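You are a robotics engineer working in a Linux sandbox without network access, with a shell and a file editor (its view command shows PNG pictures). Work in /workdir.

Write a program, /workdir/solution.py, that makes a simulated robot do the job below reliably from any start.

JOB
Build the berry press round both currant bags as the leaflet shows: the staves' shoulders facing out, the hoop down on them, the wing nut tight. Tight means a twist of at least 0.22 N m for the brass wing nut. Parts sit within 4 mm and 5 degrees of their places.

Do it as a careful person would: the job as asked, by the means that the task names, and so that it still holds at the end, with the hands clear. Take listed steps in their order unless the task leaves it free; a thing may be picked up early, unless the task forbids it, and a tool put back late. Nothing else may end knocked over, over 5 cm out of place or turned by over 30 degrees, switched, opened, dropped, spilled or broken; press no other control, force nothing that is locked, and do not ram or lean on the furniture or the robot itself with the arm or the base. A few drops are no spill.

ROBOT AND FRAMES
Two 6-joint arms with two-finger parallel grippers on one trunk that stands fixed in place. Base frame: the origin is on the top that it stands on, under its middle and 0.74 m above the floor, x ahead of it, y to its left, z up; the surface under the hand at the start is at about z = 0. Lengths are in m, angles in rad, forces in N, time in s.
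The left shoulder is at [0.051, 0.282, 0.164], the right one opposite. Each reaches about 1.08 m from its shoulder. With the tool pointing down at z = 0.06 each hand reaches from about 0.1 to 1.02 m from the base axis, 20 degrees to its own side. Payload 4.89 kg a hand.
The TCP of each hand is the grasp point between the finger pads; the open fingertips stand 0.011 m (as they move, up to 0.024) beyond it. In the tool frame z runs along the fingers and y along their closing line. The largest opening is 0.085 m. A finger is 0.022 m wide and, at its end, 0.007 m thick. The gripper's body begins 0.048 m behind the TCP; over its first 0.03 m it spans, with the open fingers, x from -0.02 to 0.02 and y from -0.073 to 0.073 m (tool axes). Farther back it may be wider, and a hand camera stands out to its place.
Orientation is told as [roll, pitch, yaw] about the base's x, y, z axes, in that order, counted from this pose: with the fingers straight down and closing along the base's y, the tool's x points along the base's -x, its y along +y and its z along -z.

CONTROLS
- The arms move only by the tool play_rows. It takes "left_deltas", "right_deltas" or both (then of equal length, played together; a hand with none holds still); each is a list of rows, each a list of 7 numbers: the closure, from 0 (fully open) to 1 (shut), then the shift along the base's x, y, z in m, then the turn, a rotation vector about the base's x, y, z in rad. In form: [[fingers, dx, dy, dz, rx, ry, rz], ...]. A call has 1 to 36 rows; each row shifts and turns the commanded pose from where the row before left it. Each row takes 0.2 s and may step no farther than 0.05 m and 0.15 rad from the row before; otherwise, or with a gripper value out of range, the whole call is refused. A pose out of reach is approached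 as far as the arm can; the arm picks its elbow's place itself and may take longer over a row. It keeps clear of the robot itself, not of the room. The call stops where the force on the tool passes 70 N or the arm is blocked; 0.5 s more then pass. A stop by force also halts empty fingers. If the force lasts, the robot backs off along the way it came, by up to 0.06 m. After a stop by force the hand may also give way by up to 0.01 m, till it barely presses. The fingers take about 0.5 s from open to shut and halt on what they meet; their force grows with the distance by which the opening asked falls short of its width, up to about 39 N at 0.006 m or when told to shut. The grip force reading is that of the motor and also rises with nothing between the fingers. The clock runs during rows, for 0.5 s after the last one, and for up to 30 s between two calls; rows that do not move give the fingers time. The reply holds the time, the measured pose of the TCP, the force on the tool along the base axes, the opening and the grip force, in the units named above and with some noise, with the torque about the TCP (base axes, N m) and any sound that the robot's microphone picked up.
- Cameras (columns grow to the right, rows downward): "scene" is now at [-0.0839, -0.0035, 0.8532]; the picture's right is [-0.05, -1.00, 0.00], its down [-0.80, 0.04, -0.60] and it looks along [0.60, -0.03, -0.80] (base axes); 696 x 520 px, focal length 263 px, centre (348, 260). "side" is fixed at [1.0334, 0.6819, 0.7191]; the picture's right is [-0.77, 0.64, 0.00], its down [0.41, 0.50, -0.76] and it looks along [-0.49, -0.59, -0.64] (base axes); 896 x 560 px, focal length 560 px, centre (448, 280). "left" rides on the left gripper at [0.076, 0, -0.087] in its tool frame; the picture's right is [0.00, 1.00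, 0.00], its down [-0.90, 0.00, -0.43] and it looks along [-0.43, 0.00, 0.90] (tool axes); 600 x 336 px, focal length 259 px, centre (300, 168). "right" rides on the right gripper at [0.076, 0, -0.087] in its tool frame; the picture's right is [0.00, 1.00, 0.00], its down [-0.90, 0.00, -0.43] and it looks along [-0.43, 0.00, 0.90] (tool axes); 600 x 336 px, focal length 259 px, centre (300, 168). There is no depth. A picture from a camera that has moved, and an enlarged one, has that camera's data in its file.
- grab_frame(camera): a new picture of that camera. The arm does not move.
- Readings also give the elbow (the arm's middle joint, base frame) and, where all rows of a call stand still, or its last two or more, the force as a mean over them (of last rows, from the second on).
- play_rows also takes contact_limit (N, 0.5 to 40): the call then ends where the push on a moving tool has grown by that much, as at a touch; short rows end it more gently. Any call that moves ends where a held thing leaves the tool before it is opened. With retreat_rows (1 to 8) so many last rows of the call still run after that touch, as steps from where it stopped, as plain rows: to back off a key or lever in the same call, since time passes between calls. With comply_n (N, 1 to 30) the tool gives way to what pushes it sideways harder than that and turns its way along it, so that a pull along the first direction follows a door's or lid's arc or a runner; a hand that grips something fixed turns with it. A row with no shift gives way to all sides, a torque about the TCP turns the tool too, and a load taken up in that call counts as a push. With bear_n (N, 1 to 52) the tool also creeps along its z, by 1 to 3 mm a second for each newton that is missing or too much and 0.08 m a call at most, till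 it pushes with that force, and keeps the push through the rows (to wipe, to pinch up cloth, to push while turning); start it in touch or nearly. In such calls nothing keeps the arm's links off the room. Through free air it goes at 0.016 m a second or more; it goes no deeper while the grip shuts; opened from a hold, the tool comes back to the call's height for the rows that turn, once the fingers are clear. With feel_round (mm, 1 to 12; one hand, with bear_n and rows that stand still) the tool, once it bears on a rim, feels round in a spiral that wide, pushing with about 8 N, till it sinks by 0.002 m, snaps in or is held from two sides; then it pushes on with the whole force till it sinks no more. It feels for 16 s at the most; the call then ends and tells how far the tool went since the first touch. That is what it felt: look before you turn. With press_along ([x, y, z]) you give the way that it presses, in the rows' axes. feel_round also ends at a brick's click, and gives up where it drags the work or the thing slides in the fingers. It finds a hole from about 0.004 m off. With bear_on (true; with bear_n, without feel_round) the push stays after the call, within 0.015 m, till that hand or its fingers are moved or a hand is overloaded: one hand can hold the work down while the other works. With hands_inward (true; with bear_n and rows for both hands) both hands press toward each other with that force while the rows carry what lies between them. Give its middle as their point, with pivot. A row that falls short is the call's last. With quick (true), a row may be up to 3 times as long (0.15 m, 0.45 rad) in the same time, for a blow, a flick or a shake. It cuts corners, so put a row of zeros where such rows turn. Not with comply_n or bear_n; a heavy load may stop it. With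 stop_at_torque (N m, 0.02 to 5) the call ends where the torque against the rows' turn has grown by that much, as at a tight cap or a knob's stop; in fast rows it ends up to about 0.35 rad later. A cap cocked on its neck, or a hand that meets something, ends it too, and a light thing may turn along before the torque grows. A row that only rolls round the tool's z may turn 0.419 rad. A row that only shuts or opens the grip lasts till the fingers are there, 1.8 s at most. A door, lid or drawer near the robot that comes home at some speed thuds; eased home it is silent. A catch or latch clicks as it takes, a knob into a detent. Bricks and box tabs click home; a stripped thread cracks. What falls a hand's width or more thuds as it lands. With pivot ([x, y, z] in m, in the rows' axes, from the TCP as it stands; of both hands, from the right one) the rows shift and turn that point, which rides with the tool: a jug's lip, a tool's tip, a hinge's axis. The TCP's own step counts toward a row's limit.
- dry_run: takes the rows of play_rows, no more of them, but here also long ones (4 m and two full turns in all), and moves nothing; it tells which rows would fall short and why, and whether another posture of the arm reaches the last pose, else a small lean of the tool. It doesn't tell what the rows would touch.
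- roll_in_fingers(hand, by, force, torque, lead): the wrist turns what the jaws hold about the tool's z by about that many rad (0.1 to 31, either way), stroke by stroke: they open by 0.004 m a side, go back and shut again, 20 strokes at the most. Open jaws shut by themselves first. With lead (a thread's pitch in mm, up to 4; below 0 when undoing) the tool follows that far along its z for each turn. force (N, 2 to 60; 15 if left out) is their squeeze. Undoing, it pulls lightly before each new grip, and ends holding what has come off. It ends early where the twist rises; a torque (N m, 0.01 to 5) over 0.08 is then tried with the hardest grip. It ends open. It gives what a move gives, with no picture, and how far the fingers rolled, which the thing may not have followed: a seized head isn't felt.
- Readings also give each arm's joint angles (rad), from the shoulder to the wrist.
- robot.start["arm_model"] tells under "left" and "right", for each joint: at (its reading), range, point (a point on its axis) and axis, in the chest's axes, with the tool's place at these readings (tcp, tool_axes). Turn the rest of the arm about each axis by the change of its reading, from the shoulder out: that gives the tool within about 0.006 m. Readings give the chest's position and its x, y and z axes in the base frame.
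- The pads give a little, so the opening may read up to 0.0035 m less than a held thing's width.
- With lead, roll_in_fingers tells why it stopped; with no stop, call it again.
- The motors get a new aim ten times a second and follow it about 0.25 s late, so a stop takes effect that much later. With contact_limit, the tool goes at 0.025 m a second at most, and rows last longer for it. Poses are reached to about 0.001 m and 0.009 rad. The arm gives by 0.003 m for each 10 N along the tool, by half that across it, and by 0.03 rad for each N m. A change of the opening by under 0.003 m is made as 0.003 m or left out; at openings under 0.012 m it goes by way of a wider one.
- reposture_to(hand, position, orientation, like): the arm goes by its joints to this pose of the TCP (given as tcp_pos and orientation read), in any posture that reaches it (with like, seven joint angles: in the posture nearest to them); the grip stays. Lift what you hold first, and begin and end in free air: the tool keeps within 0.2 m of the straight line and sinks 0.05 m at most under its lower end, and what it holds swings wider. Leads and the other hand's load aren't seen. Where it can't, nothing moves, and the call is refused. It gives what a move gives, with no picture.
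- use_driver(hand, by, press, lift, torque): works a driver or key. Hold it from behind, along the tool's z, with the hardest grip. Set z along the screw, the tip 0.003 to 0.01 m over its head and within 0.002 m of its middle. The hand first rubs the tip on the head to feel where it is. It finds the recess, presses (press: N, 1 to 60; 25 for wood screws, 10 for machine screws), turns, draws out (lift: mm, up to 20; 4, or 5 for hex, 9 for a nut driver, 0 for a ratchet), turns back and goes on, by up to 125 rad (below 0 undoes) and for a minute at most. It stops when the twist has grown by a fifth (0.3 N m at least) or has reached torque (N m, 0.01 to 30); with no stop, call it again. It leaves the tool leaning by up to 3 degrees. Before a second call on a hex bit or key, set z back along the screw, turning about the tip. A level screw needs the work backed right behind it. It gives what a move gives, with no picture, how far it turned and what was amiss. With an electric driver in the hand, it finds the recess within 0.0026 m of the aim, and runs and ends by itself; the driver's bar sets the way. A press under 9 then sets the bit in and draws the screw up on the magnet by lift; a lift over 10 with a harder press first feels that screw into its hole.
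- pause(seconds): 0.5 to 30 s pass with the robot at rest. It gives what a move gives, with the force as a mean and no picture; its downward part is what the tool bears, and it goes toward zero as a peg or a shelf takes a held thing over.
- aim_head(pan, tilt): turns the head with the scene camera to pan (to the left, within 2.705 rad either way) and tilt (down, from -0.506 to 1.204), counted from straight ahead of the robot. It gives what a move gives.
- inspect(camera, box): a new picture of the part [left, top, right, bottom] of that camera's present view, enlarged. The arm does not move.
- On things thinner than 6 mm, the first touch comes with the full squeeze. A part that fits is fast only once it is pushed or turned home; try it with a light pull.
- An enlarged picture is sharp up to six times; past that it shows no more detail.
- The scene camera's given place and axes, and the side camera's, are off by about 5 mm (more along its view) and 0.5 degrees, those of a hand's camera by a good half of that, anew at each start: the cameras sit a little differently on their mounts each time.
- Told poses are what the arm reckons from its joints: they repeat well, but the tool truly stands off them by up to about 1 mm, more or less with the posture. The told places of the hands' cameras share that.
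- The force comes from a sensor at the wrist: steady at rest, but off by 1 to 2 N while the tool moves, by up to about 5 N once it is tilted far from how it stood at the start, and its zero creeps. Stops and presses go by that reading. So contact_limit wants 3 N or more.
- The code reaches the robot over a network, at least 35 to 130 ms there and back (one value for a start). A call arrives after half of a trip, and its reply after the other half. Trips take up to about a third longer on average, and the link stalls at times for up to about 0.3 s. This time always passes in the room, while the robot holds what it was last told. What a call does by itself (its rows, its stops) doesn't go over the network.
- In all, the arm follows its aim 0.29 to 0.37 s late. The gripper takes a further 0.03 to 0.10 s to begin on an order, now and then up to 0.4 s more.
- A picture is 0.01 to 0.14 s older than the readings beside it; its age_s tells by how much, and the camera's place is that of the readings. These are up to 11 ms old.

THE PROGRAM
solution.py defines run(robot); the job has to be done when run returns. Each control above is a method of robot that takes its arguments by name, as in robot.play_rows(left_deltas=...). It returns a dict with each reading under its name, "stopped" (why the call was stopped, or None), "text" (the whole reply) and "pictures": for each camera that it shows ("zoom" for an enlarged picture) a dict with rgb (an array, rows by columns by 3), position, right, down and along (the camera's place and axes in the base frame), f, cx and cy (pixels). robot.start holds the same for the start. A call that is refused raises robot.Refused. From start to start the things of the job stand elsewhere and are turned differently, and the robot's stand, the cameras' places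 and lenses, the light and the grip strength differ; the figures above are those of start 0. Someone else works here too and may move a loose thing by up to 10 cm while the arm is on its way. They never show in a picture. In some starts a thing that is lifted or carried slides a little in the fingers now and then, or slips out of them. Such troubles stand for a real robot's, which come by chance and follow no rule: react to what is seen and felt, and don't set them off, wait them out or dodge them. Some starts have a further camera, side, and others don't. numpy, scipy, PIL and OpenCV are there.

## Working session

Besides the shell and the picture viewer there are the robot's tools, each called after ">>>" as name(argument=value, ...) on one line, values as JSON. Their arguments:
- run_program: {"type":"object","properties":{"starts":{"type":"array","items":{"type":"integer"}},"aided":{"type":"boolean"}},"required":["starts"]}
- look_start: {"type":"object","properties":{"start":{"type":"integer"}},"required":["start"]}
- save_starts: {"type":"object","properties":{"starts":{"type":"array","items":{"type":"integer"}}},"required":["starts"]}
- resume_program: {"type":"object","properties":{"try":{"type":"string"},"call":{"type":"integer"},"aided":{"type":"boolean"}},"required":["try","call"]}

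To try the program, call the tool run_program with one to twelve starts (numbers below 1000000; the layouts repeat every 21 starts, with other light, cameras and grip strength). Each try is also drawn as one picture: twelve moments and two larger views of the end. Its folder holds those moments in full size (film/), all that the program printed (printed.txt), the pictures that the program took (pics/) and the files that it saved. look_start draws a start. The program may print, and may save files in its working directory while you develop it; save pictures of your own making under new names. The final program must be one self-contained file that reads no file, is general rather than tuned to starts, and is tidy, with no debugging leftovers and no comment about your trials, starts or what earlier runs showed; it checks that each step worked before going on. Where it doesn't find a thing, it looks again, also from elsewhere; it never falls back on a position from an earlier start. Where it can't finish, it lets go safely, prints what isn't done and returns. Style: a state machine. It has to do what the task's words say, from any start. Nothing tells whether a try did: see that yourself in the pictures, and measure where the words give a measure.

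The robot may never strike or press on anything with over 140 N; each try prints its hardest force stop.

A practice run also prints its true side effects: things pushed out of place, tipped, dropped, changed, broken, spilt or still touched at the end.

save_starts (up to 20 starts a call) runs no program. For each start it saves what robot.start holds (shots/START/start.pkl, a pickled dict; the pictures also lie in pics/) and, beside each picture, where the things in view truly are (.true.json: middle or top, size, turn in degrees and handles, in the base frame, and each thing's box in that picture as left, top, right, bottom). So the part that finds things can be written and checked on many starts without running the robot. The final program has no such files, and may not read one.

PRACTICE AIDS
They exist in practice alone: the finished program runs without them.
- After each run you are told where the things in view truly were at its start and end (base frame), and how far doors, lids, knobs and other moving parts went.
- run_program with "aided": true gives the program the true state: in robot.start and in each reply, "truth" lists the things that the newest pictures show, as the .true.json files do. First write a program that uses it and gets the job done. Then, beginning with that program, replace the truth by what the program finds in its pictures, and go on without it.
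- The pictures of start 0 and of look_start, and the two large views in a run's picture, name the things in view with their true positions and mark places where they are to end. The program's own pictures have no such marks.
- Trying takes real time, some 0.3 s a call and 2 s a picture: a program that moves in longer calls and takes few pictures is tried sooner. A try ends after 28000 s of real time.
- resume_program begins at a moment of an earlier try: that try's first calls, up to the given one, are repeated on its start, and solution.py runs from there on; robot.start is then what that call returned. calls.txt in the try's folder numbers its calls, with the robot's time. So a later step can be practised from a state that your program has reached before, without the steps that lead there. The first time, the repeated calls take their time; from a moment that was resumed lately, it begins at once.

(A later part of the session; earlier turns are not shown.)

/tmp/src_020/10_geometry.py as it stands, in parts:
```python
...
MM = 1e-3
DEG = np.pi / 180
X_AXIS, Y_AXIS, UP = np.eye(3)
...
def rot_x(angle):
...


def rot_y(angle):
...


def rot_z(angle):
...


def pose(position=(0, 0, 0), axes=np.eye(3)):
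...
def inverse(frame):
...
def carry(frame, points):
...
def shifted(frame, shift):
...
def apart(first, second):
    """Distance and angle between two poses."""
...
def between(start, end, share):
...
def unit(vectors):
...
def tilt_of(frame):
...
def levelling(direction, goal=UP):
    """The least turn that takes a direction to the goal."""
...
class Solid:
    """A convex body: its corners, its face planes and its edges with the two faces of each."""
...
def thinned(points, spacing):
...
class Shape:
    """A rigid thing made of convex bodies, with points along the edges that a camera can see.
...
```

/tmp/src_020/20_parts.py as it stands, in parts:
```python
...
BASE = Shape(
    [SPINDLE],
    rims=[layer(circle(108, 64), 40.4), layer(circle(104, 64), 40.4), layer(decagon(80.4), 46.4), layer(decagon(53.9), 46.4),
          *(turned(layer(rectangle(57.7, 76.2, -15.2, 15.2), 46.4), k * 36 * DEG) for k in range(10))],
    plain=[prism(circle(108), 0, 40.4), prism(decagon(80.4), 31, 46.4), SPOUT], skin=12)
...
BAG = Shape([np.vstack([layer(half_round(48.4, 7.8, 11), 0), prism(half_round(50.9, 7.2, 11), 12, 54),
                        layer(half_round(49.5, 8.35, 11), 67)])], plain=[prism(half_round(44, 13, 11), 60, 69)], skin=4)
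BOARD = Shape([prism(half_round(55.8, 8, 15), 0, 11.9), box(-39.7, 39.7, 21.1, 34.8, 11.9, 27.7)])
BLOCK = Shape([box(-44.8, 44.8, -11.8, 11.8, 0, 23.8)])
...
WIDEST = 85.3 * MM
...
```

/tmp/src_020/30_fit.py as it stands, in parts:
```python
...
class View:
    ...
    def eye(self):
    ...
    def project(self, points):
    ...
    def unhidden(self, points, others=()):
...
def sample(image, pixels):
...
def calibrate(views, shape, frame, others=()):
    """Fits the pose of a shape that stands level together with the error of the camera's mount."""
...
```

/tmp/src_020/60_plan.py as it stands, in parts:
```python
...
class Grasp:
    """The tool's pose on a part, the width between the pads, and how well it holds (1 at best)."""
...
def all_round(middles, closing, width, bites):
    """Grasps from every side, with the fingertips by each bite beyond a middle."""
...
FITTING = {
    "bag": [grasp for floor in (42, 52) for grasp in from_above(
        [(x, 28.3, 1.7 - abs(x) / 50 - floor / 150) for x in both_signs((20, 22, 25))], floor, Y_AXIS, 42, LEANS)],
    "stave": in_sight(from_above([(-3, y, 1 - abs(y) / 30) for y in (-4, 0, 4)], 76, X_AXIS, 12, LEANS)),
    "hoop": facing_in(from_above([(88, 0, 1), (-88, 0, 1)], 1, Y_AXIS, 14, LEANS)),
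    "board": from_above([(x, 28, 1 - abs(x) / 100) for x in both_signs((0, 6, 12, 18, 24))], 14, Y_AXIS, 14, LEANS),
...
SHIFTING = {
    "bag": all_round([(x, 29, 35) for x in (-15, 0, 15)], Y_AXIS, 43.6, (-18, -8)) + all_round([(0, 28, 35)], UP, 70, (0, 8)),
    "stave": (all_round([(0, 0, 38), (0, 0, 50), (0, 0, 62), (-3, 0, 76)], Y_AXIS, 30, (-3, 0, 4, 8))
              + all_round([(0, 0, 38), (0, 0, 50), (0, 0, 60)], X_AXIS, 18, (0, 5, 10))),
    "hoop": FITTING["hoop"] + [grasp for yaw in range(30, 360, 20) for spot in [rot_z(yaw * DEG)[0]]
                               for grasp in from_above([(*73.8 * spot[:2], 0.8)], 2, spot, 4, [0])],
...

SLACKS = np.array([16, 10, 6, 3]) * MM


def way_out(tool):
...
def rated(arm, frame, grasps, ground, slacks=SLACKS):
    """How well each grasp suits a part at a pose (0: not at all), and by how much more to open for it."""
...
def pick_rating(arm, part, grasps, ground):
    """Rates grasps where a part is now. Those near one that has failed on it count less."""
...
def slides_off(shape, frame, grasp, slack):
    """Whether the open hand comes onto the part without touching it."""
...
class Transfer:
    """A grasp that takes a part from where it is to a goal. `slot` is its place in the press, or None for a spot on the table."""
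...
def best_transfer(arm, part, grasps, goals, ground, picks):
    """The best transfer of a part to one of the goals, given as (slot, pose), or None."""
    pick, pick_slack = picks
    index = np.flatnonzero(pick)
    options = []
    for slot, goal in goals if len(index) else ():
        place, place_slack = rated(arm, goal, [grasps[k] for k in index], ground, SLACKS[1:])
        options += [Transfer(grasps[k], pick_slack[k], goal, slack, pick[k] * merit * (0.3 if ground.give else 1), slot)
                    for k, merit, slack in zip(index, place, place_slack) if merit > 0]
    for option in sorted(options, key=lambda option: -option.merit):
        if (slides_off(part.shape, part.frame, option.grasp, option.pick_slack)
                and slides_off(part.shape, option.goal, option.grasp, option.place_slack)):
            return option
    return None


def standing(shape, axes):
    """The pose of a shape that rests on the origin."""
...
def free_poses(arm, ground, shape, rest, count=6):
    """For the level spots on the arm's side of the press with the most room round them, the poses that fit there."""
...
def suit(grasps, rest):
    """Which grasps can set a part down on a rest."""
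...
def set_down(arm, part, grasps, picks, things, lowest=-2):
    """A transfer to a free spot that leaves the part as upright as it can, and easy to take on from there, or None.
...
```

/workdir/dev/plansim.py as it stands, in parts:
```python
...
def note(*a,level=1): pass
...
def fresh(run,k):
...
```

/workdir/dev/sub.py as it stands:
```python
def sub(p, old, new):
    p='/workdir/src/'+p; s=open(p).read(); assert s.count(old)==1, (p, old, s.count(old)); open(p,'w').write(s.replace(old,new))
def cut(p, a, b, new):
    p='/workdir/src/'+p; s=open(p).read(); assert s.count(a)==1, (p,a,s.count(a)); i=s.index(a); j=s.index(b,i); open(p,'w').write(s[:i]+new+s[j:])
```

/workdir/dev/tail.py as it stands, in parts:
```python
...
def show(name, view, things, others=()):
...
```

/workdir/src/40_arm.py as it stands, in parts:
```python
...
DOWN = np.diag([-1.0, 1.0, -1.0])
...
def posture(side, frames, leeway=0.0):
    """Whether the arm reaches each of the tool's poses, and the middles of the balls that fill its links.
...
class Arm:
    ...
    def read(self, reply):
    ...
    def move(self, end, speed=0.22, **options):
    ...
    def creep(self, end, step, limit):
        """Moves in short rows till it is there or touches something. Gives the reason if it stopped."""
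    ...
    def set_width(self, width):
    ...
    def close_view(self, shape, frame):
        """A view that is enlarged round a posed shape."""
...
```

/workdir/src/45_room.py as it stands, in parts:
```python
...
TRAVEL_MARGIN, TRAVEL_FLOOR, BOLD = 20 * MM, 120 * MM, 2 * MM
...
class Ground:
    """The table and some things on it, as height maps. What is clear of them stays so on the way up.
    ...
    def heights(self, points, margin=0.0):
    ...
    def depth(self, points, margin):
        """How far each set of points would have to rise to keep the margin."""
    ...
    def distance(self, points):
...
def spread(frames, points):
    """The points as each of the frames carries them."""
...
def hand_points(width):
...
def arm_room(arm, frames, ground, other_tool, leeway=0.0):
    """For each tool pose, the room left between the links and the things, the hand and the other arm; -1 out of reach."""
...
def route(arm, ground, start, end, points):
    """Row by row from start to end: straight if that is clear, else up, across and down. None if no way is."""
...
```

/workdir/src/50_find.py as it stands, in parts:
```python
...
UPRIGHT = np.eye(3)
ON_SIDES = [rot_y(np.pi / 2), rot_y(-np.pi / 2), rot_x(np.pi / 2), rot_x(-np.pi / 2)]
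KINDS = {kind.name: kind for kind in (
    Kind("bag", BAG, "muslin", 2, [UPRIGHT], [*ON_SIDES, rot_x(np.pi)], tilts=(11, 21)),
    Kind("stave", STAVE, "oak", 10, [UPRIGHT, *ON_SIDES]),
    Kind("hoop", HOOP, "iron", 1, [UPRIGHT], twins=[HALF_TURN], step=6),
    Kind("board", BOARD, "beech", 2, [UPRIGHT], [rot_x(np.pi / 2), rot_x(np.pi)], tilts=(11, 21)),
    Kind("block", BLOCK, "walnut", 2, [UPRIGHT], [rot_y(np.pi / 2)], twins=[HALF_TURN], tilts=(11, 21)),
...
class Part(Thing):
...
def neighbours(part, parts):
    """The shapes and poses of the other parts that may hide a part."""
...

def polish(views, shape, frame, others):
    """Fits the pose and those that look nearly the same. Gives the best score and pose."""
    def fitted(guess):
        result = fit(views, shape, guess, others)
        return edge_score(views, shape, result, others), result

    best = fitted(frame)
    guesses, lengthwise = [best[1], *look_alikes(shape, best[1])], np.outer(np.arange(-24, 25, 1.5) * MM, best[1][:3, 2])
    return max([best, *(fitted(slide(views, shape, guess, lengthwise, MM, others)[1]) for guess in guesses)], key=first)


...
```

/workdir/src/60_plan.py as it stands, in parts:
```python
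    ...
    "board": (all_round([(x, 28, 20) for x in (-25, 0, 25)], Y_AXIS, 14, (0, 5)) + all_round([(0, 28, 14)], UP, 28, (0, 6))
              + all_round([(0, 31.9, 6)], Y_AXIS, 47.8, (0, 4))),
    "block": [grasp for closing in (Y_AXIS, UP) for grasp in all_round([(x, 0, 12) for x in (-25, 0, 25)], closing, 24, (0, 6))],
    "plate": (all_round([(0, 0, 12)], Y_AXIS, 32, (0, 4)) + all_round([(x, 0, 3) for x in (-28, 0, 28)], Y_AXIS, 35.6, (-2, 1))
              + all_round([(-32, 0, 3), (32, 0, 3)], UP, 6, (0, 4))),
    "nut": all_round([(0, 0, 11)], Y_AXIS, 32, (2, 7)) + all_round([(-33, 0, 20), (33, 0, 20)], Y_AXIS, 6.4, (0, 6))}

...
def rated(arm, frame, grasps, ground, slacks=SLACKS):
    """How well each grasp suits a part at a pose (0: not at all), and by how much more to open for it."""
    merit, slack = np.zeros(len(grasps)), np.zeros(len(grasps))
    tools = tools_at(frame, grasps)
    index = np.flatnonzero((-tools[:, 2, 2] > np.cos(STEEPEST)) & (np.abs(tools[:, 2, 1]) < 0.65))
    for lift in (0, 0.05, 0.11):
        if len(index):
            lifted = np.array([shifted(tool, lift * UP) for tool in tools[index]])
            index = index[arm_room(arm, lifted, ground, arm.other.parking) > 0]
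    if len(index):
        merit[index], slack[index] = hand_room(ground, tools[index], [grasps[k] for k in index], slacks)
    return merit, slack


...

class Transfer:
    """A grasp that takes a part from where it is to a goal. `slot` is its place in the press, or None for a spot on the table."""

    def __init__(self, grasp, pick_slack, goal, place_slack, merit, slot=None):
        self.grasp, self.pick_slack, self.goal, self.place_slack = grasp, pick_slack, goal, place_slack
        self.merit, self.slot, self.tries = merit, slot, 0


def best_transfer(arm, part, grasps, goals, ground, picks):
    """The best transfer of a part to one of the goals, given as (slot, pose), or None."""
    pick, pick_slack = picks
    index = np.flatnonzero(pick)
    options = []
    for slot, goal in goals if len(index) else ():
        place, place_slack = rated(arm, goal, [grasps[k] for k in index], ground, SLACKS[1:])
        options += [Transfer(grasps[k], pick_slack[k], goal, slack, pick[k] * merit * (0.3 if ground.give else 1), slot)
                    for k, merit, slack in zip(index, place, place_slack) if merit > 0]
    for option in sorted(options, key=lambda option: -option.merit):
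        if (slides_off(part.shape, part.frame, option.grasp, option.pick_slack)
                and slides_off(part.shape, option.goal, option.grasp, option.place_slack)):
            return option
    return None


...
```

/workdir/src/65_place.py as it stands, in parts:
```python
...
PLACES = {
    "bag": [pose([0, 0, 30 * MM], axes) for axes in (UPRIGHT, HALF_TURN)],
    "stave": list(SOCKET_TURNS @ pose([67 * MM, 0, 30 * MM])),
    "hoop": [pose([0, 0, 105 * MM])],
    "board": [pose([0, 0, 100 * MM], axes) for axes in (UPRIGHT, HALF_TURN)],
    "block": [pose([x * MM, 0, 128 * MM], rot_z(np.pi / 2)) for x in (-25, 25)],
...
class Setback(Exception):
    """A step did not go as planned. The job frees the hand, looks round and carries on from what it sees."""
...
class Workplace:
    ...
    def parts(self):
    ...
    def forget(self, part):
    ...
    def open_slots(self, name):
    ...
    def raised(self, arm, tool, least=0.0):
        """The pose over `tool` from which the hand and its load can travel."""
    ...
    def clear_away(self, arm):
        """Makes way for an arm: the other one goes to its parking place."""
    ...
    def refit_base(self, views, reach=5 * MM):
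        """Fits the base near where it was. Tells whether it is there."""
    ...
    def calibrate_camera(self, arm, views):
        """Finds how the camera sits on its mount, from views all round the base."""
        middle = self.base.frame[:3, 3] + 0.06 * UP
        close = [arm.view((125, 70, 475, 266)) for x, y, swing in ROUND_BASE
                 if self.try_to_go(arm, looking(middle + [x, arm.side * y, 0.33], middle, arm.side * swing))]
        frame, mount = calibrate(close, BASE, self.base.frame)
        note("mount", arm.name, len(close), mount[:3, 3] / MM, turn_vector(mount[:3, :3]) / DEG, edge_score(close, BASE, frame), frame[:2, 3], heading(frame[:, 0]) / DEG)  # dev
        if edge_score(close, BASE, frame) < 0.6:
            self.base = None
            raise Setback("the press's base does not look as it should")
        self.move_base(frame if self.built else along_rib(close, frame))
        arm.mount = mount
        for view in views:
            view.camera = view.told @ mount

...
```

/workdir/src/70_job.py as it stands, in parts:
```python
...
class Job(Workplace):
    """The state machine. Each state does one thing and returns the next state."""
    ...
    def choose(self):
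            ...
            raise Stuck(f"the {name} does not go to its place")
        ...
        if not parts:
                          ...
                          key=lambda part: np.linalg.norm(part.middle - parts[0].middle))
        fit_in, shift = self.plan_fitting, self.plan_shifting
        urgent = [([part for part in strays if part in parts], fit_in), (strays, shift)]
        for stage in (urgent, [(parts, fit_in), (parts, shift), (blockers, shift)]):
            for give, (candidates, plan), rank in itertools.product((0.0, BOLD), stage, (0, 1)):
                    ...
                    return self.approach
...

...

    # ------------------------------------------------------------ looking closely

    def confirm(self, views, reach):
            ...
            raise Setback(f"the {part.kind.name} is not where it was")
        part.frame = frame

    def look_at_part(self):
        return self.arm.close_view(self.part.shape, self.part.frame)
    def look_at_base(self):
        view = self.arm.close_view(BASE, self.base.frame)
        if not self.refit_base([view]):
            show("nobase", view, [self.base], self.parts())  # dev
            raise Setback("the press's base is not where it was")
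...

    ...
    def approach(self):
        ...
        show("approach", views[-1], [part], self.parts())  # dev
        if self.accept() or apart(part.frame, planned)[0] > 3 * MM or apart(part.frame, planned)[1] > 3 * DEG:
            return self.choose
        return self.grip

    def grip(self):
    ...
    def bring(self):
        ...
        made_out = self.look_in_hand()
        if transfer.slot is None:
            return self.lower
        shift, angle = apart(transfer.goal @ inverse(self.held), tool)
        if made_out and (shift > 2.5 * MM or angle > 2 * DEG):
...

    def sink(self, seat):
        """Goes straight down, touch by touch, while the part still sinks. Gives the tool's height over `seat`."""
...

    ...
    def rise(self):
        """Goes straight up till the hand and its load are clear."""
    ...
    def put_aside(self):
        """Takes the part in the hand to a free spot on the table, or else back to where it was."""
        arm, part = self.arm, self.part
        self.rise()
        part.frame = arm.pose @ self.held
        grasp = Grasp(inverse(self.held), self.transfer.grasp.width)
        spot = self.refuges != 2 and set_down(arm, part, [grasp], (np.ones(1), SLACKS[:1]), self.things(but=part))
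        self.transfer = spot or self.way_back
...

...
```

```bash
cd /workdir && python - <<'E'
exec(open('dev/sub.py').read())
# calibration, base search
sub('65_place.py','frame, mount = calibrate(close, BASE, self.base.frame)','frame, mount = calibrate(close + views[-3:], BASE, self.base.frame)')
sub('65_place.py','''        arm.mount = mount
        for view in views:
''','''        arm.mount = mount
        for view in views:
''')
sub('70_job.py','        if not self.refit_base([view]):\n','        if not any(self.refit_base([view], reach * MM) for reach in (5, 15)):\n')
# bag rests and seam
sub('50_find.py','[UPRIGHT], [*ON_SIDES, rot_x(np.pi)], tilts=(11, 21))','[UPRIGHT], ON_SIDES[2:], tilts=(11, 21))')
sub('20_parts.py','BOARD = Shape(','SEAM = np.array([(x, 27.5, 68) for x in np.arange(-25, 25, 0.25)]) * MM\nBOARD = Shape(')
sub('50_find.py','''def polish(''','''def by_seam(views, frame, others):
    """A bag's pose, turned end over end if the views tell so: its two ends differ only by the stitches on the top."""
    flipped, votes = frame @ pose(BAG.middle, rot_y(np.pi)) @ pose(-BAG.middle), 0
    for view, (sign, guess) in itertools.product(views, ((1, frame), (-1, flipped))):
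        points = carry(guess, SEAM)
        pixels = view.project(points)
        if unit(view.eye - points[0]) @ guess[:3, 2] > 0.4 and (view.holds(pixels) & view.unhidden(points, others)).mean() > 0.8:
            tones = sample(view.tones(1), pixels[None])[0].mean(1)
            dashes = (ndimage.grey_closing(tones, 17) - tones).reshape(5, -1).max(1)
            votes += sign if np.median(dashes) > 0.08 else -sign
    return frame if votes >= 0 else flipped


def polish(''')
sub('70_job.py','''        part.frame = frame

    def look_at_part''','''        part.frame = by_seam(views, frame, neighbours(part, self.parts())) if part.shape is BAG else frame

    def look_at_part''')
sub('70_job.py','''> 3 * DEG:
            return self.choose
        return self.grip''','''> 3 * DEG:
            self.rise()
            return self.choose
        return self.grip''')
# grasps
sub('60_plan.py','''              + all_round([(0, 31.9, 6)], Y_AXIS, 47.8, (0, 4))),''','''              + all_round([(0, 31.9, 6)], Y_AXIS, 47.8, (0, 4))
              + all_round([(-30, 14, 6), (0, 14, 6), (30, 14, 6), (-18, 45, 6), (0, 48, 6), (18, 45, 6)], UP, 12, (0, 4))),''')
sub('60_plan.py','''    "nut": all_round([(0, 0, 11)], Y_AXIS, 32, (2, 7)) + all_round([(-33, 0, 20), (33, 0, 20)], Y_AXIS, 6.4, (0, 6))}''',
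'''    "nut": (all_round([(0, 0, 11)], Y_AXIS, 31, (-2, 2, 7)) + all_round([(0, 0, 11)], UP, 22, (0, 6))
            + all_round([(-33, 0, 20), (33, 0, 20)], Y_AXIS, 6.4, (0, 6)))}''')
sub('60_plan.py','(np.abs(tools[:, 2, 1]) < 0.65))','(np.abs(tools[:, 2, 1]) < 0.83))')
cut('60_plan.py','class Transfer:','def best_transfer','''class Transfer:
    """A grasp that takes a part from where it is to a goal.

    `slot` is its place in the press. Without one the goal is a spot on the table, or a meeting
    in the air where the other hand takes the part with the grasp `onward`.
    """

    def __init__(self, grasp, pick_slack, goal, place_slack, merit, slot=None, onward=None):
        self.grasp, self.pick_slack, self.goal, self.place_slack = grasp, pick_slack, goal, place_slack
        self.merit, self.slot, self.onward, self.tries = merit, slot, onward, 0


''')
open('src/60_plan.py','a').write('''

# ---------------------------------------------------------------- passing a part from hand to hand

DRAWN_BACK = pose([0, 0, -0.15])
HANDS_APART = 14 * MM
MEETINGS = np.array([pose(spot, axes) for spot in itertools.product((0.45, 0.55), (-0.15, 0, 0.15), (0.28, 0.36))
                     for axes in Rotation.random(400, random_state=0).as_matrix()])


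@functools.lru_cache(maxsize=None)
def hand_models(width):
    """A hand that holds a width, as a search tree, and the points that it sweeps as it opens and draws back."""
    swept = [hand_points(width + slack) - back * UP for slack, back in ((0, 0), (SLACKS[0], 0), (SLACKS[0], 0.03))]
    return cKDTree(hand_points(width)), thinned(np.vstack(swept), 5 * MM)


def hand_gap(one, other):
    """The least gap between two hands while a part passes from one's grasp to the other's."""
    return min(hand_models(a.width)[0].query(carry(inverse(a.frame) @ b.frame, hand_models(b.width)[1]),
                                             distance_upper_bound=0.03)[0].min() for a, b in ((one, other), (other, one)))


def meeting(arm, hold, take, ground):
    """A pose of the part at which both arms reach their grasps and can draw back from them, or None."""
    sides = [(arm, MEETINGS @ hold.frame), (arm.other, MEETINGS @ take.frame)]
    reached = np.all([posture(each.side, frames, -0.2)[0] for each, tools in sides for frames in (tools, tools @ DRAWN_BACK)], 0)
    awkward = np.maximum(sides[0][1][:, 2, 2], sides[1][1][:, 2, 2]) + MEETINGS[:, 2, 3]
    for k in sorted(np.flatnonzero(reached), key=awkward.__getitem__)[:150]:
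        if all(arm_room(each, tools[k:k + 1] @ DRAWN_BACK, ground, others[k])[0] > 10 * MM
               and ground.depth(spread(np.array([tools[k], tools[k] @ DRAWN_BACK]), hand_points(WIDEST)), TRAVEL_MARGIN).max() < -0.02
               for (each, tools), (_, others) in (sides, sides[::-1])):
            return MEETINGS[k]
    return None


def pass_on(arm, part, grasps, picks, things):
    """A transfer to a meeting with the other hand, which takes the part so that it can stand it upright, or None."""
    ground, takes = Ground(things), FITTING[part.kind.name] + SHIFTING[part.kind.name]
    takes = [grasp for grasp in itertools.compress(takes, suit(takes, UPRIGHT))
             if slides_off(part.shape, pose(axes=DOWN) @ inverse(grasp.frame), grasp, SLACKS[0])]
    spots = [goals[k] for goals in free_poses(arm.other, ground, part.shape, UPRIGHT, 2) for k in (0, len(goals) // 2)]
    worths = np.max([np.zeros(len(takes)), *(rated(arm.other, spot, takes, ground)[0] for spot in spots)], axis=0)
    holds = [k for k in np.flatnonzero(picks[0]) if slides_off(part.shape, part.frame, grasps[k], picks[1][k])
             and slides_off(part.shape, pose(axes=DOWN) @ inverse(grasps[k].frame), grasps[k], SLACKS[0])]
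    pairs = [(picks[0][k] * worth * take.worth * (1 - take.frame[2, 2]) / 2, k, take) for k in holds for take, worth in zip(takes, worths)
             if worth > 0 and take.frame[:3, 2] @ grasps[k].frame[:3, 2] < 0.4]
    free = (pair for pair in sorted(pairs, key=first, reverse=True)[:3000] if hand_gap(grasps[pair[1]], pair[2]) > HANDS_APART)
    for merit, k, take in itertools.islice(free, 20):
        goal = meeting(arm, grasps[k], take, ground)
        if goal is not None:
            return Transfer(grasps[k], picks[1][k], goal, SLACKS[0], merit, onward=take)
    return None
''')
sub('70_job.py','[(parts, fit_in), (parts, shift), (blockers, shift)]','[(parts, fit_in), (parts, shift), (toppled, self.plan_passing), (blockers, shift)]')
sub('70_job.py','''        fit_in, shift = self.plan_fitting, self.plan_shifting
''','''        toppled = [part for part in parts if tilt_of(part.frame) > 25 * DEG]
        fit_in, shift = self.plan_fitting, self.plan_shifting
''')
sub('70_job.py','''    # ------------------------------------------------------------ looking closely
''','''    def plan_passing(self, arm, part, give):
        """A transfer to the other hand, for a part that one hand cannot stand upright."""
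        grasps, things = SHIFTING[part.kind.name], self.things(but=part)
        return pass_on(arm, part, grasps, pick_rating(arm, part, grasps, Ground(things, give)), things)

    # ------------------------------------------------------------ looking closely
''')
sub('70_job.py','''        if transfer.slot is None:
            return self.lower
''','''        if transfer.slot is None:
            return self.hand_over if transfer.onward else self.lower
''')
sub('70_job.py','''    def sink(self, seat):''','''    def hand_over(self):
        """The other hand comes straight in and takes the part, and the first one draws back."""
        giver, taker, grasp = self.arm, self.arm.other, self.transfer.onward
        tool = self.part.frame @ grasp.frame
        gap = hand_gap(Grasp(inverse(self.held), self.transfer.grasp.width), grasp)
        note("  handover gap", gap / MM, giver.pose[:3, 2], tool[:3, 2])  # dev
        if gap < HANDS_APART - 5 * MM:
            raise Setback(f"the {self.part.kind.name} has slid in the fingers")
        taker.set_width(grasp.width + SLACKS[0])
        self.go(taker, tool @ DRAWN_BACK)
        taker.move(between(taker.pose, tool, 0.5), 0.1)
        show("meet", taker.close_view(self.part.shape, self.part.frame), [self.part])  # dev
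        met = taker.creep(tool, 5 * MM, 6) and apart(taker.pose, tool)[0] > 4 * MM
        if not met:
            taker.set_width(0)
        note("  taken", met, apart(taker.pose, tool)[0] / MM, (taker.width - grasp.width) / MM, taker.force, giver.width / MM)  # dev
        taken = not met and abs(taker.width - grasp.width + MM) < 3.5 * MM
        leaving, width = (giver, self.transfer.grasp.width) if taken else (taker, grasp.width)
        if taken:
            self.arm, self.held = taker, inverse(taker.pose) @ self.part.frame
            self.transfer = self.way_back = Transfer(grasp, 0, self.way_back.goal, SLACKS[0], 0)
        leaving.set_width(width + SLACKS[0])
        leaving.creep(leaving.pose @ DRAWN_BACK, 5 * MM, 8)
        if not taken:
            raise Setback(f"the {taker.name} hand did not get the {self.part.kind.name}")
        return self.put_aside

    def sink(self, seat):''')
sub('70_job.py','''        arm, part = self.arm, self.part
        self.rise()
''','''        arm, part = self.arm, self.part
        self.clear_away(arm)
        self.rise()
''')
E
./build.sh; cat > dev/dropsim.py <<'E'
import sys; args=sys.argv[1:]; sys.argv=['x']; __name__='t'
exec(open('/workdir/dev/plansim.py').read())
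rng=np.random.default_rng(int(args[0]))
def stable(kind):
    sh=kind.shape; cloud=rng.uniform(sh.corners.min(0),sh.corners.max(0),(200000,3)); com=cloud[sh.distance(cloud)<0].mean(0)
    hull=Solid(sh.corners); out=[]
    for pl in hull.planes:
        foot=com-(com@pl[:3]+pl[3])*pl[:3]
        others=hull.planes[np.abs(hull.planes-pl).max(1)>1e-6]
        if (others[:,:3]@foot+others[:,3]).max()<-1e-6:
            on=hull.corners[np.abs(hull.corners@pl[:3]+pl[3])<1e-6]; R=levelling(-pl[:3]) if pl[2]<0.999 else rot_x(np.pi)
            h2=ConvexHull((on@R.T)[:,:2]); edge=-(h2.equations[:,:2]@(R@foot)[:2]+h2.equations[:,2]).max(); h=-(com@pl[:3]+pl[3])
            out.append((np.arctan2(edge,h),R))
    return [(a,R) for a,R in out if a>7*DEG]
_step=step
def step(job):
    t=time.time(); s=_step(job); tr,p,A=job.transfer,job.part,job.arm; B=A.other
    if tr.onward:
        s=s.replace('>','H'); B.pose=B.parking; A.width=tr.grasp.width
        A.pose=shifted(job.pick@tr.grasp.frame,0.02*UP); job.held=inverse(tr.grasp.frame)
        def go(arm,end):
            r=route(arm,job.ground(),arm.pose,end,job.points(arm)); arm.pose=end; return '+' if r else '!'
        s+=go(A,tr.goal@tr.grasp.frame); B.width=tr.onward.width+.016; s+=go(B,tr.goal@tr.onward.frame@DRAWN_BACK)
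        B.pose=tr.goal@tr.onward.frame; A.pose=A.pose@DRAWN_BACK; job.arm=B; job.held=inverse(tr.onward.frame); s+=go(A,A.parking)
        d=set_down(B,p,[tr.onward],(np.ones(1),SLACKS[:1]),job.things(but=p))
        s+=go(B,job.raised(B,d.goal@tr.onward.frame)) if d else 'NOSPOT'
        if d: p.frame=d.goal
        job.held=None; s+=f"(w{tr.grasp.width/MM:.0f}/{tr.onward.width/MM:.0f} g{min(hand_gap(tr.grasp,tr.onward),.03)/MM:.0f} {time.time()-t:.0f}s)"
    return s
_choose=Job.choose
def choose(self):
    r=_choose(self); self.pick=self.part.frame; return r
Job.choose=choose
for name in args[2:]:
    kind=KINDS[name]; job=fresh('023',int(args[1]))
    for n in KINDS:
        if n==name: break
        for slot in job.open_slots(n):
            p=next(p for p in job.loose if p.kind.name==n); job.forget(p); p.frame=job.base.frame@PLACES[n][slot]; job.built[n,slot]=p
    for slot in job.open_slots(name)[1:]:
        p=next(p for p in job.loose if p.kind.name==name); job.forget(p); p.frame=job.base.frame@PLACES[name][slot]; job.built[name,slot]=p
    p=next(p for p in job.loose if p.kind.name==name); job.forget(p); loose0=[(q,q.frame) for q in job.loose]; built0=dict(job.built)
    side=-1 if name in('bag','stave','plate') else 1
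    seen=[]
    for a,R in stable(kind):
        if R[2,2]>0.99 or any(abs(R[2,2]-s[2])<0.02 and abs(abs(R[2,0])-abs(s[0]))<0.3 and abs(R[2,1]-s[1])<0.5 for s in seen): continue
        seen.append(R[2]); res=[]
        for trial in range(3):
            job.loose=[q for q,f in loose0]; job.built=dict(built0); job.transfers=0; job.leaflet_aside=1
            for q,f in loose0: q.frame=f; q.parked=False
            g=Ground(job.things())
            for _ in range(400):
                f=shifted(standing(kind.shape,rot_z(rng.uniform(0,6.3))@R),[rng.uniform(0.33,0.62),job.base.frame[1,3]+side*rng.uniform(0.1,0.45),0])
                h=g.heights(carry(f,kind.shape.skin))
                if np.ptp(h)<MM and h.max()<0.01: break
            p=Part(kind,shifted(f,UP*h.max())); job.loose.append(p); out=[]
            try:
                while job.open_slots(name) and len(out)<8: out.append(step(job))
            except Setback as e: out.append('FAIL')
            res.append(f"({f[0,3]:.2f},{f[1,3]:.2f}) "+' '.join(out))
        print(name,'up',R[2].round(2),'stab',round(a/DEG),' | '.join(res),flush=True)
E
(timeout 550 python dev/dropsim.py 1 22 bag nut > /tmp/d1.txt 2>&1 &  timeout 550 python dev/dropsim.py 1 22 board plate > /tmp/d2.txt 2>&1; wait); cat /tmp/d1.txt /tmp/d2.txt
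```

```text
2286 solution.py
bag up [0. 1. 0.] stab 48 (0.55,-0.35) bagRH36:1.1++++(w70/44 g18 14s) bag0L:0.2 | (0.56,-0.31) bagRH69:1.1++++(w70/44 g19 13s) bag0L:0.2 | (0.55,-0.36) bagRH22:0.4++++(w70/44 g17 12s) bag0L:0.2
bag up [ 0.  0. -1.] stab 19 (0.56,-0.27) bagRH95:1.3++++(w44/42 g27 14s) bag0L:0.2 | (0.55,-0.34) bagRH105:1.3++++(w44/42 g16 13s) bag0L:0.2 | (0.50,-0.29) bagRH55:1.3++++(w44/42 g20 11s) bag0L:0.2
bag up [ 0.14 -0.99 -0.  ] stab 8 (0.57,-0.35) bagRH35:1.2++++(w70/44 g19 11s) bag0L:0.2 | (0.55,-0.29) bagRH35:1.2++++(w70/44 g19 12s) bag0L:0.2 | (0.54,-0.40) staR>0:1.1 bagRH45:1.0++++(w70/44 g19 13s) bag0L:0.2
nut up [-0.   -0.62 -0.79] stab 21 (0.47,0.34) nutLH67:0.3++++(w22/6 g14 3s) nut0R:0.8 | (0.51,0.15) nutLH117:0.6+++NOSPOT(w6/6 g30 3s) nutRH73:1.3+++NOSPOT(w31/6 g14 6s) nutL>0:1.1 nut0L:0.8 | (0.60,0.18) nutLH130:0.6++++(w31/6 g15 2s) nut0R:0.8
nut up [ 0.    0.62 -0.79] stab 21 (0.52,0.26) nutLH130:0.6++++(w31/6 g15 2s) nut0R:0.8 | (0.53,0.33) nutLH130:0.6++++(w31/6 g15 2s) nut0R:0.8 | (0.43,0.19) nutLH130:0.6++++(w31/6 g15 2s) nut0R:0.8
nut up [-0.16  0.99  0.  ] stab 9 (0.48,0.22) nutLH50:1.0++++(w22/6 g14 2s) nut0R:0.8 | (0.59,0.28) nutLH50:1.0++++(w22/6 g14 2s) nut0R:0.8 | (0.57,0.33) nutLH45:1.0++++(w22/6 g14 3s) nut0R:0.8
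nut up [-0.16 -0.99 -0.  ] stab 9 (0.36,0.20) nutLH52:0.6++++(w22/6 g15 3s) nut0R:0.8 | (0.60,0.22) nutLH45:1.0++++(w22/6 g17 3s) nut0R:0.8 | (0.55,0.26) nutLH45:1.0++++(w22/6 g14 3s) nut0R:0.8
nut up [ 0.  0. -1.] stab 10 (0.52,0.31) nutLH70:1.2+++NOSPOT(w31/6 g14 3s) nutR>0:1.1 nut0R:0.8 | (0.59,0.31) nutLH71:1.2+++NOSPOT(w31/6 g14 4s) nutR>0:1.1 nut0R:0.8 | (0.44,0.37) nutLH71:1.2+++NOSPOT(w31/6 g14 4s) nutR>0:1.1 nut0R:0.8
board up [ 0.  -0.6 -0.8] stab 16 (0.52,0.30) bloL>0:1.0 bloL>0:1.0 nutL>0:1.1 boaLH130:0.5+++NOSPOT(w48/14 g18 72s) boaRH86:1.3+++NOSPOT(w48/14 g15 57s) boa0L:0.4 | (0.56,0.27) boaLH45:1.2++++(w12/14 g18 15s) boa0R:0.4 | (0.52,0.28) boaLH46:1.2++++(w12/14 g28 17s) boa0R:0.4
board up [ 0.    0.77 -0.64] stab 29 (0.39,0.29) boaLH43:1.3++++(w12/14 g20 17s) boa0R:0.4 | (0.55,0.32) boaLH43:1.2++++(w12/14 g18 16s) boa0R:0.4 | (0.55,0.28) boaLH42:1.3++++(w12/14 g21 15s) boa0R:0.4
```

```bash
cd /workdir && cat > dev/t1.py <<'E'
import sys; sys.argv=['x']; __name__='t'
exec(open('/workdir/dev/plansim.py').read())
job=fresh('023',22)
for name,R in (('nut',rot_x(np.pi)),('board',rot_x(np.pi)),('plate',rot_x(np.pi)),('plate',levelling(unit(np.array([0,.99,-.15]))))):
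    kind=KINDS[name]; p=Part(kind,shifted(standing(kind.shape,R),[0.55,0.28,0.008]))
    job.loose=[p]; arm=job.left; things=job.things(but=p); g=SHIFTING[name]
    t=time.time(); picks=pick_rating(arm,p,g,Ground(things)); print(name,'picks',(picks[0]>0).sum(),len(g),round(time.time()-t,1))
    import cProfile,pstats
    pr=cProfile.Profile(); pr.enable(); tr=pass_on(arm,p,g,picks,things); pr.disable()
    print(round(time.time()-t,1), tr and (tr.grasp.frame[:3,2:].T.round(3), tr.onward.frame[:3,2:].T.round(3), tr.merit))
    if name=='board': pstats.Stats(pr).sort_stats('cumtime').print_stats(7)
    if tr:
        p.frame=tr.goal; take=tr.onward; ground=Ground(things)
        print('setdown',set_down(arm.other,p,[take],(np.ones(1),SLACKS[:1]),things) is not None)
        goals=free_poses(arm.other,ground,p.shape,UPRIGHT)[0]
        print([ (round(m[0],1),s[0],slides_off(p.shape,goal,take,s[0]),slides_off(p.shape,p.frame,take,SLACKS[0])) for goal in goals[:4] for m,s in [rated(arm.other,goal,[take],ground,SLACKS[1:])]])
print(len(hand_points(.03)),len(hand_models(.03)[1]))
E
timeout 550 python dev/t1.py 2>&1 | grep -v "^$" | cut -c1-260
```

```text
nut picks 45 432 0.6
2.0 (array([[-0.87,  0.  ,  0.5 ],
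       [ 0.01,  0.  ,  0.  ]]), array([[ 0.  ,  0.  , -1.  ],
       [-0.03,  0.  ,  0.04]]), np.float64(1.1958260743101397))
setdown False
[(np.float64(1.0), np.float64(0.01), np.True_, np.False_), (np.float64(1.0), np.float64(0.01), np.True_, np.False_), (np.float64(1.0), np.float64(0.01), np.True_, np.False_), (np.float64(1.0), np.float64(0.01), np.True_, np.False_)]
board picks 32 1056 0.5
4.5 (array([[-0.87,  0.  ,  0.5 ],
       [ 0.01,  0.03, -0.  ]]), array([[ 0.26,  0.  , -0.97],
       [-0.03,  0.03,  0.04]]), np.float64(1.2778517870878945))
         124995 function calls (124987 primitive calls) in 3.987 seconds
   Ordered by: cumulative time
   List reduced from 181 to 7 due to restriction <7>
   ncalls  tottime  percall  cumtime  percall filename:lineno(function)
        1    0.009    0.009    3.987    3.987 solution.py:1374(pass_on)
        5    0.000    0.000    3.430    0.686 solution.py:1380(<genexpr>)
        4    0.004    0.001    3.430    0.858 solution.py:1222(rated)
        4    0.004    0.001    3.190    0.798 solution.py:1204(hand_room)
       72    0.223    0.003    2.893    0.040 solution.py:803(clearance)
       96    0.011    0.000    2.779    0.029 solution.py:1215(<genexpr>)
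      362    0.222    0.001    2.671    0.007 solution.py:799(depth)
setdown False
[(np.float64(1.0), np.float64(0.01), np.False_, np.True_), (np.float64(1.0), np.float64(0.01), np.False_, np.True_), (np.float64(1.0), np.float64(0.01), np.False_, np.True_), (np.float64(1.0), np.float64(0.01), np.False_, np.True_)]
plate picks 46 576 0.5
1.9 (array([[ 0.5 ,  0.  ,  0.87],
       [-0.04,  0.  , -0.02]]), array([[ 0.  ,  0.  , -1.  ],
       [ 0.  ,  0.  ,  0.03]]), np.float64(1.1061391187368794))
setdown True
[(np.float64(1.0), np.float64(0.01), np.True_, np.True_), (np.float64(1.0), np.float64(0.01), np.True_, np.True_), (np.float64(1.0), np.float64(0.01), np.True_, np.True_), (np.float64(1.0), np.float64(0.01), np.True_, np.True_)]
plate picks 28 576 0.1
1.4 (array([[ 0.5 , -0.87,  0.  ],
       [-0.04,  0.02,  0.  ]]), array([[ 0.  ,  0.  , -1.  ],
       [ 0.  ,  0.  ,  0.03]]), np.float64(1.0999999999999996))
setdown True
[(np.float64(1.0), np.float64(0.01), np.True_, np.True_), (np.float64(1.0), np.float64(0.01), np.True_, np.True_), (np.float64(1.0), np.float64(0.01), np.True_, np.True_), (np.float64(1.0), np.float64(0.01), np.True_, np.True_)]
3368 4312
```

```bash
cd /workdir && python - <<'E'
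exec(open('dev/sub.py').read())
sub('60_plan.py','SLACKS = np.array([16, 10, 6, 3]) * MM\n','SLACKS = np.array([16, 10, 6, 3]) * MM\nIN_HAND = np.ones(1), np.zeros(1)\n')
sub('60_plan.py','''        if (slides_off(part.shape, part.frame, option.grasp, option.pick_slack)
''','''        if ((not option.pick_slack or slides_off(part.shape, part.frame, option.grasp, option.pick_slack))
''')
sub('70_job.py','(np.ones(1), SLACKS[:1])','IN_HAND')
cut('60_plan.py','def pass_on','    free = (pair','''def pass_on(arm, part, grasps, picks, things):
    """A transfer to a meeting with the other hand, which takes the part so that it can stand it upright, or None."""
    def free_to_pass(grasp, frame, slack):
        head_on = pose(axes=DOWN) @ inverse(grasp.frame)
        return slides_off(part.shape, frame, grasp, slack) and slides_off(part.shape, head_on, grasp, SLACKS[0])

    holds = [k for k in np.flatnonzero(picks[0]) if free_to_pass(grasps[k], part.frame, picks[1][k])]
    if not holds:
        return None
    ground, takes = Ground(things), FITTING[part.kind.name] + SHIFTING[part.kind.name]
    takes = [grasp for grasp in itertools.compress(takes, suit(takes, UPRIGHT)) if free_to_pass(grasp, np.eye(4), SLACKS[1])]
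    spots = [goals[k] for goals in free_poses(arm.other, ground, part.shape, UPRIGHT, 1) for k in (0, len(goals) // 2)]
    worths = np.max([np.zeros(len(takes)), *(rated(arm.other, spot, takes, ground, SLACKS[1:2])[0] for spot in spots)], axis=0)
    pairs = [(picks[0][k] * worth * take.worth * (1 - take.frame[2, 2]) / 2, k, take)
             for k in holds for take, worth in zip(takes, worths) if worth > 0 and take.frame[:3, 2] @ grasps[k].frame[:3, 2] < 0.4]
''')
sub('60_plan.py','[:3000]','[:2000]')
sub('60_plan.py','thinned(np.vstack(swept), 5 * MM)','thinned(np.vstack(swept), 6 * MM)')
E
sed -i 's/(np.ones(1),SLACKS\[:1\])/IN_HAND/' dev/dropsim.py; ./build.sh; (timeout 570 python dev/dropsim.py 2 24 plate nut stave > /tmp/d1.txt 2>&1 &  timeout 570 python dev/dropsim.py 2 24 board > /tmp/d2.txt 2>&1; wait); cat /tmp/d1.txt /tmp/d2.txt
```

```text
2291 solution.py
plate up [ 0.    0.99 -0.15] stab 9 (0.53,-0.23) plaRH52:1.0++++(w6/31 g15 3s) pla0L:1.0 | (0.34,-0.04) plaRH40:0.8++++(w6/36 g26 2s) pla0L:1.0 | (0.59,-0.29) plaRH52:1.0++++(w6/31 g15 2s) pla0L:1.0
plate up [-0.   -0.99 -0.15] stab 9 (0.60,-0.23) plaRH45:1.0++++(w6/31 g15 2s) pla0L:1.0 | (0.55,-0.10) plaRH45:1.0++++(w6/31 g15 2s) pla0L:1.0 | (0.57,-0.28) plaRH45:1.0++++(w6/31 g15 2s) pla0L:1.0
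plate up [ 0.  0. -1.] stab 53 (0.52,-0.19) plaRH55:1.0++++(w36/31 g15 3s) pla0L:1.0 | (0.58,-0.28) plaRH97:1.0++++(w36/31 g15 3s) pla0L:1.0 | (0.57,-0.13) plaRH55:1.0++++(w36/31 g15 3s) pla0L:1.0
nut up [-0.   -0.62 -0.79] stab 21 (0.62,0.39) nutLH130:0.6++++(w31/6 g15 1s) nut0R:0.8 | (0.57,0.39) nutLH130:0.6++++(w31/6 g15 1s) nut0R:0.8 | (0.58,0.38) nutLH130:0.6++++(w31/6 g15 1s) nut0R:0.8
nut up [ 0.    0.62 -0.79] stab 21 (0.60,0.47) nutLH130:0.6++++(w31/6 g15 1s) nut0R:0.8 | (0.43,0.46) nutLH130:0.6++++(w31/6 g15 1s) nut0R:0.8 | (0.46,0.47) nutLH130:0.6++++(w31/6 g15 1s) nut0R:0.8
nut up [-0.16  0.99  0.  ] stab 9 (0.45,0.33) nutLH45:0.9++++(w22/6 g14 1s) nut0R:0.8 | (0.37,0.21) nutLH45:0.9++++(w22/6 g14 1s) nut0R:0.8 | (0.34,0.25) nutLH50:0.9++++(w22/6 g14 1s) nut0R:0.8
nut up [-0.16 -0.99 -0.  ] stab 9 (0.34,0.28) nutLH45:0.9++++(w22/6 g14 1s) nut0R:0.8 | (0.43,0.50) nutLH45:0.9++++(w22/6 g14 1s) nut0R:0.8 | (0.51,0.41) nutLH45:0.9++++(w22/6 g17 1s) nut0R:0.8
nut up [ 0.  0. -1.] stab 9 (0.59,0.49) nutLH70:1.0++++(w31/6 g14 1s) nut0R:0.8 | (0.46,0.48) nutLH70:1.0++++(w31/6 g14 1s) nut0R:0.8 | (0.43,0.30) nutLH71:1.0++++(w31/6 g14 2s) nut0R:0.8
stave up [1. 0. 0.] stab 60 (0.35,-0.33) staR>0:0.7 sta0R:1.0 | (0.63,-0.03) staR>90:0.8 staR>0:0.8 sta0R:1.0 | (0.35,-0.08) staR>0:0.8 sta0R:1.0
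stave up [0. 1. 0.] stab 30 (0.55,-0.26) staR>0:0.8 sta0R:1.0 | (0.31,-0.31) sta0R:0.1 | (0.52,-0.25) sta0R:0.4
stave up [ 0. -1.  0.] stab 29 (0.50,-0.20) staR>0:0.8 sta0R:1.0 | (0.59,-0.25) staR>0:0.8 sta0R:1.0 | (0.59,-0.10) staR>0:0.8 sta0R:1.0
board up [ 0.  -0.6 -0.8] stab 16 (0.52,0.38) boaLH46:0.7++++(w12/14 g30 16s) boa0R:0.4 | (0.60,0.20) FAIL | (0.58,0.45) boaLH46:1.0++++(w12/14 g28 15s) boa0R:0.4
board up [ 0.    0.77 -0.64] stab 30 (0.60,0.46) boaLH45:1.1++++(w12/14 g21 15s) boa0R:0.4 | (0.57,0.42) boaLH43:1.1++++(w12/14 g18 16s) boa0R:0.4 | (0.55,0.20) boaLH43:1.1++++(w12/14 g18 16s) boa0R:0.4
board up [ 0.  0. -1.] stab 21 (0.57,0.38) boaLH98:1.0++++(w48/14 g16 14s) boa0R:0.4 | (0.58,0.20) boaLH98:1.0++++(w48/14 g16 13s) boa0R:0.4 | (0.57,0.40) boaLH98:1.0++++(w48/14 g16 14s) boa0R:0.4
```

```bash
cd /workdir && ls runs/023_start23/ck02* && cat > dev/exp.py <<'E'
_choose = Job.choose
def choose(self):
    if not self.open_slots("bag"): return None
    return _choose(self)
Job.choose = choose
E
echo "/workdir/runs/023_start23/ck0253.pkl choose" > dev/resume.txt; sed -n '250,256p' runs/023_start23/calls.txt | cut -c1-120
```

```text
runs/023_start23/ck0227.pkl
runs/023_start23/ck0233.pkl
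runs/023_start23/ck0253.pkl
250 435.2 s inspect
251 435.3 s inspect
252 435.4 s inspect
253 435.5 s inspect
254 443.9 s play_rows
255 446.7 s play_rows
256 446.8 s inspect
```

>>> resume_program(try="023_start23", call=253)

```text
start 23: the program ran to its end; ended at 807 s after 163 calls; force stops 0; side effects: none; picture: runs/024_start23/film.png
truly, at the start (base frame, m): red press base middle [0.509, 0.033, 0.099], turned 85.0 degrees; oak press stave middle [0.32, -0.366, 0.009], turned -7.0 degrees; oak press stave middle [0.528, -0.277, 0.056], turned -179.0 degrees; oak press stave middle [0.403, -0.251, 0.056], turned -180.0 degrees; oak press stave middle [0.329, -0.142, 0.015], turned 96.0 degrees; oak press stave middle [0.403, -0.139, 0.056], turned -180.0 degrees; oak press stave middle [0.529, -0.455, 0.009], turned 98.0 degrees; oak press stave middle [0.617, -0.147, 0.056], turned -19.0 degrees; oak press stave middle [0.346, -0.231, 0.048], turned -94.0 degrees; oak press stave middle [0.468, -0.195, 0.056], turned 0.0 degrees; oak press stave middle [0.468, -0.139, 0.056], turned 0.0 degrees; muslin currant bag middle [0.547, -0.181, 0.043], turned 90.0 degrees; half-round press board middle [0.623, 0.506, 0.019], turned 41.0 degrees; dark press block middle [0.43, 0.51, 0.018], turned 50.0 degrees; muslin currant bag middle [0.574, -0.346, 0.043], turned 9.0 degrees; half-round press board middle [0.662, 0.226, 0.02], turned -164.0 degrees
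truly, at the end (base frame, m): red press base middle [0.509, 0.033, 0.099], turned 85.0 degrees; oak press stave middle [0.32, -0.366, 0.009], turned -7.0 degrees; oak press stave middle [0.528, -0.278, 0.056], turned -176.0 degrees; oak press stave middle [0.403, -0.251, 0.056], turned -180.0 degrees; oak press stave middle [0.33, -0.151, 0.015], turned 107.0 degrees; oak press stave middle [0.403, -0.139, 0.056], turned -180.0 degrees; oak press stave middle [0.529, -0.455, 0.009], turned 98.0 degrees; oak press stave middle [0.617, -0.147, 0.056], turned -19.0 degrees; oak press stave middle [0.346, -0.231, 0.048], turned -94.0 degrees; oak press stave middle [0.407, -0.199, 0.029], turned 125.0 degrees; oak press stave middle [0.584, -0.446, 0.048], turned 1.0 degrees; muslin currant bag middle [0.528, 0.03, 0.065], turned -94.0 degrees; half-round press board middle [0.632, 0.521, 0.018], turned 38.0 degrees; dark press block middle [0.43, 0.51, 0.018], turned 50.0 degrees; muslin currant bag middle [0.469, 0.036, 0.065], turned 85.0 degrees; half-round press board middle [0.662, 0.226, 0.02], turned -164.0 degrees
!! Setback the left arm did not arrive: stopped in row 5 (left hand): the held thing left the tool; the commanded pose is now the measured one
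```

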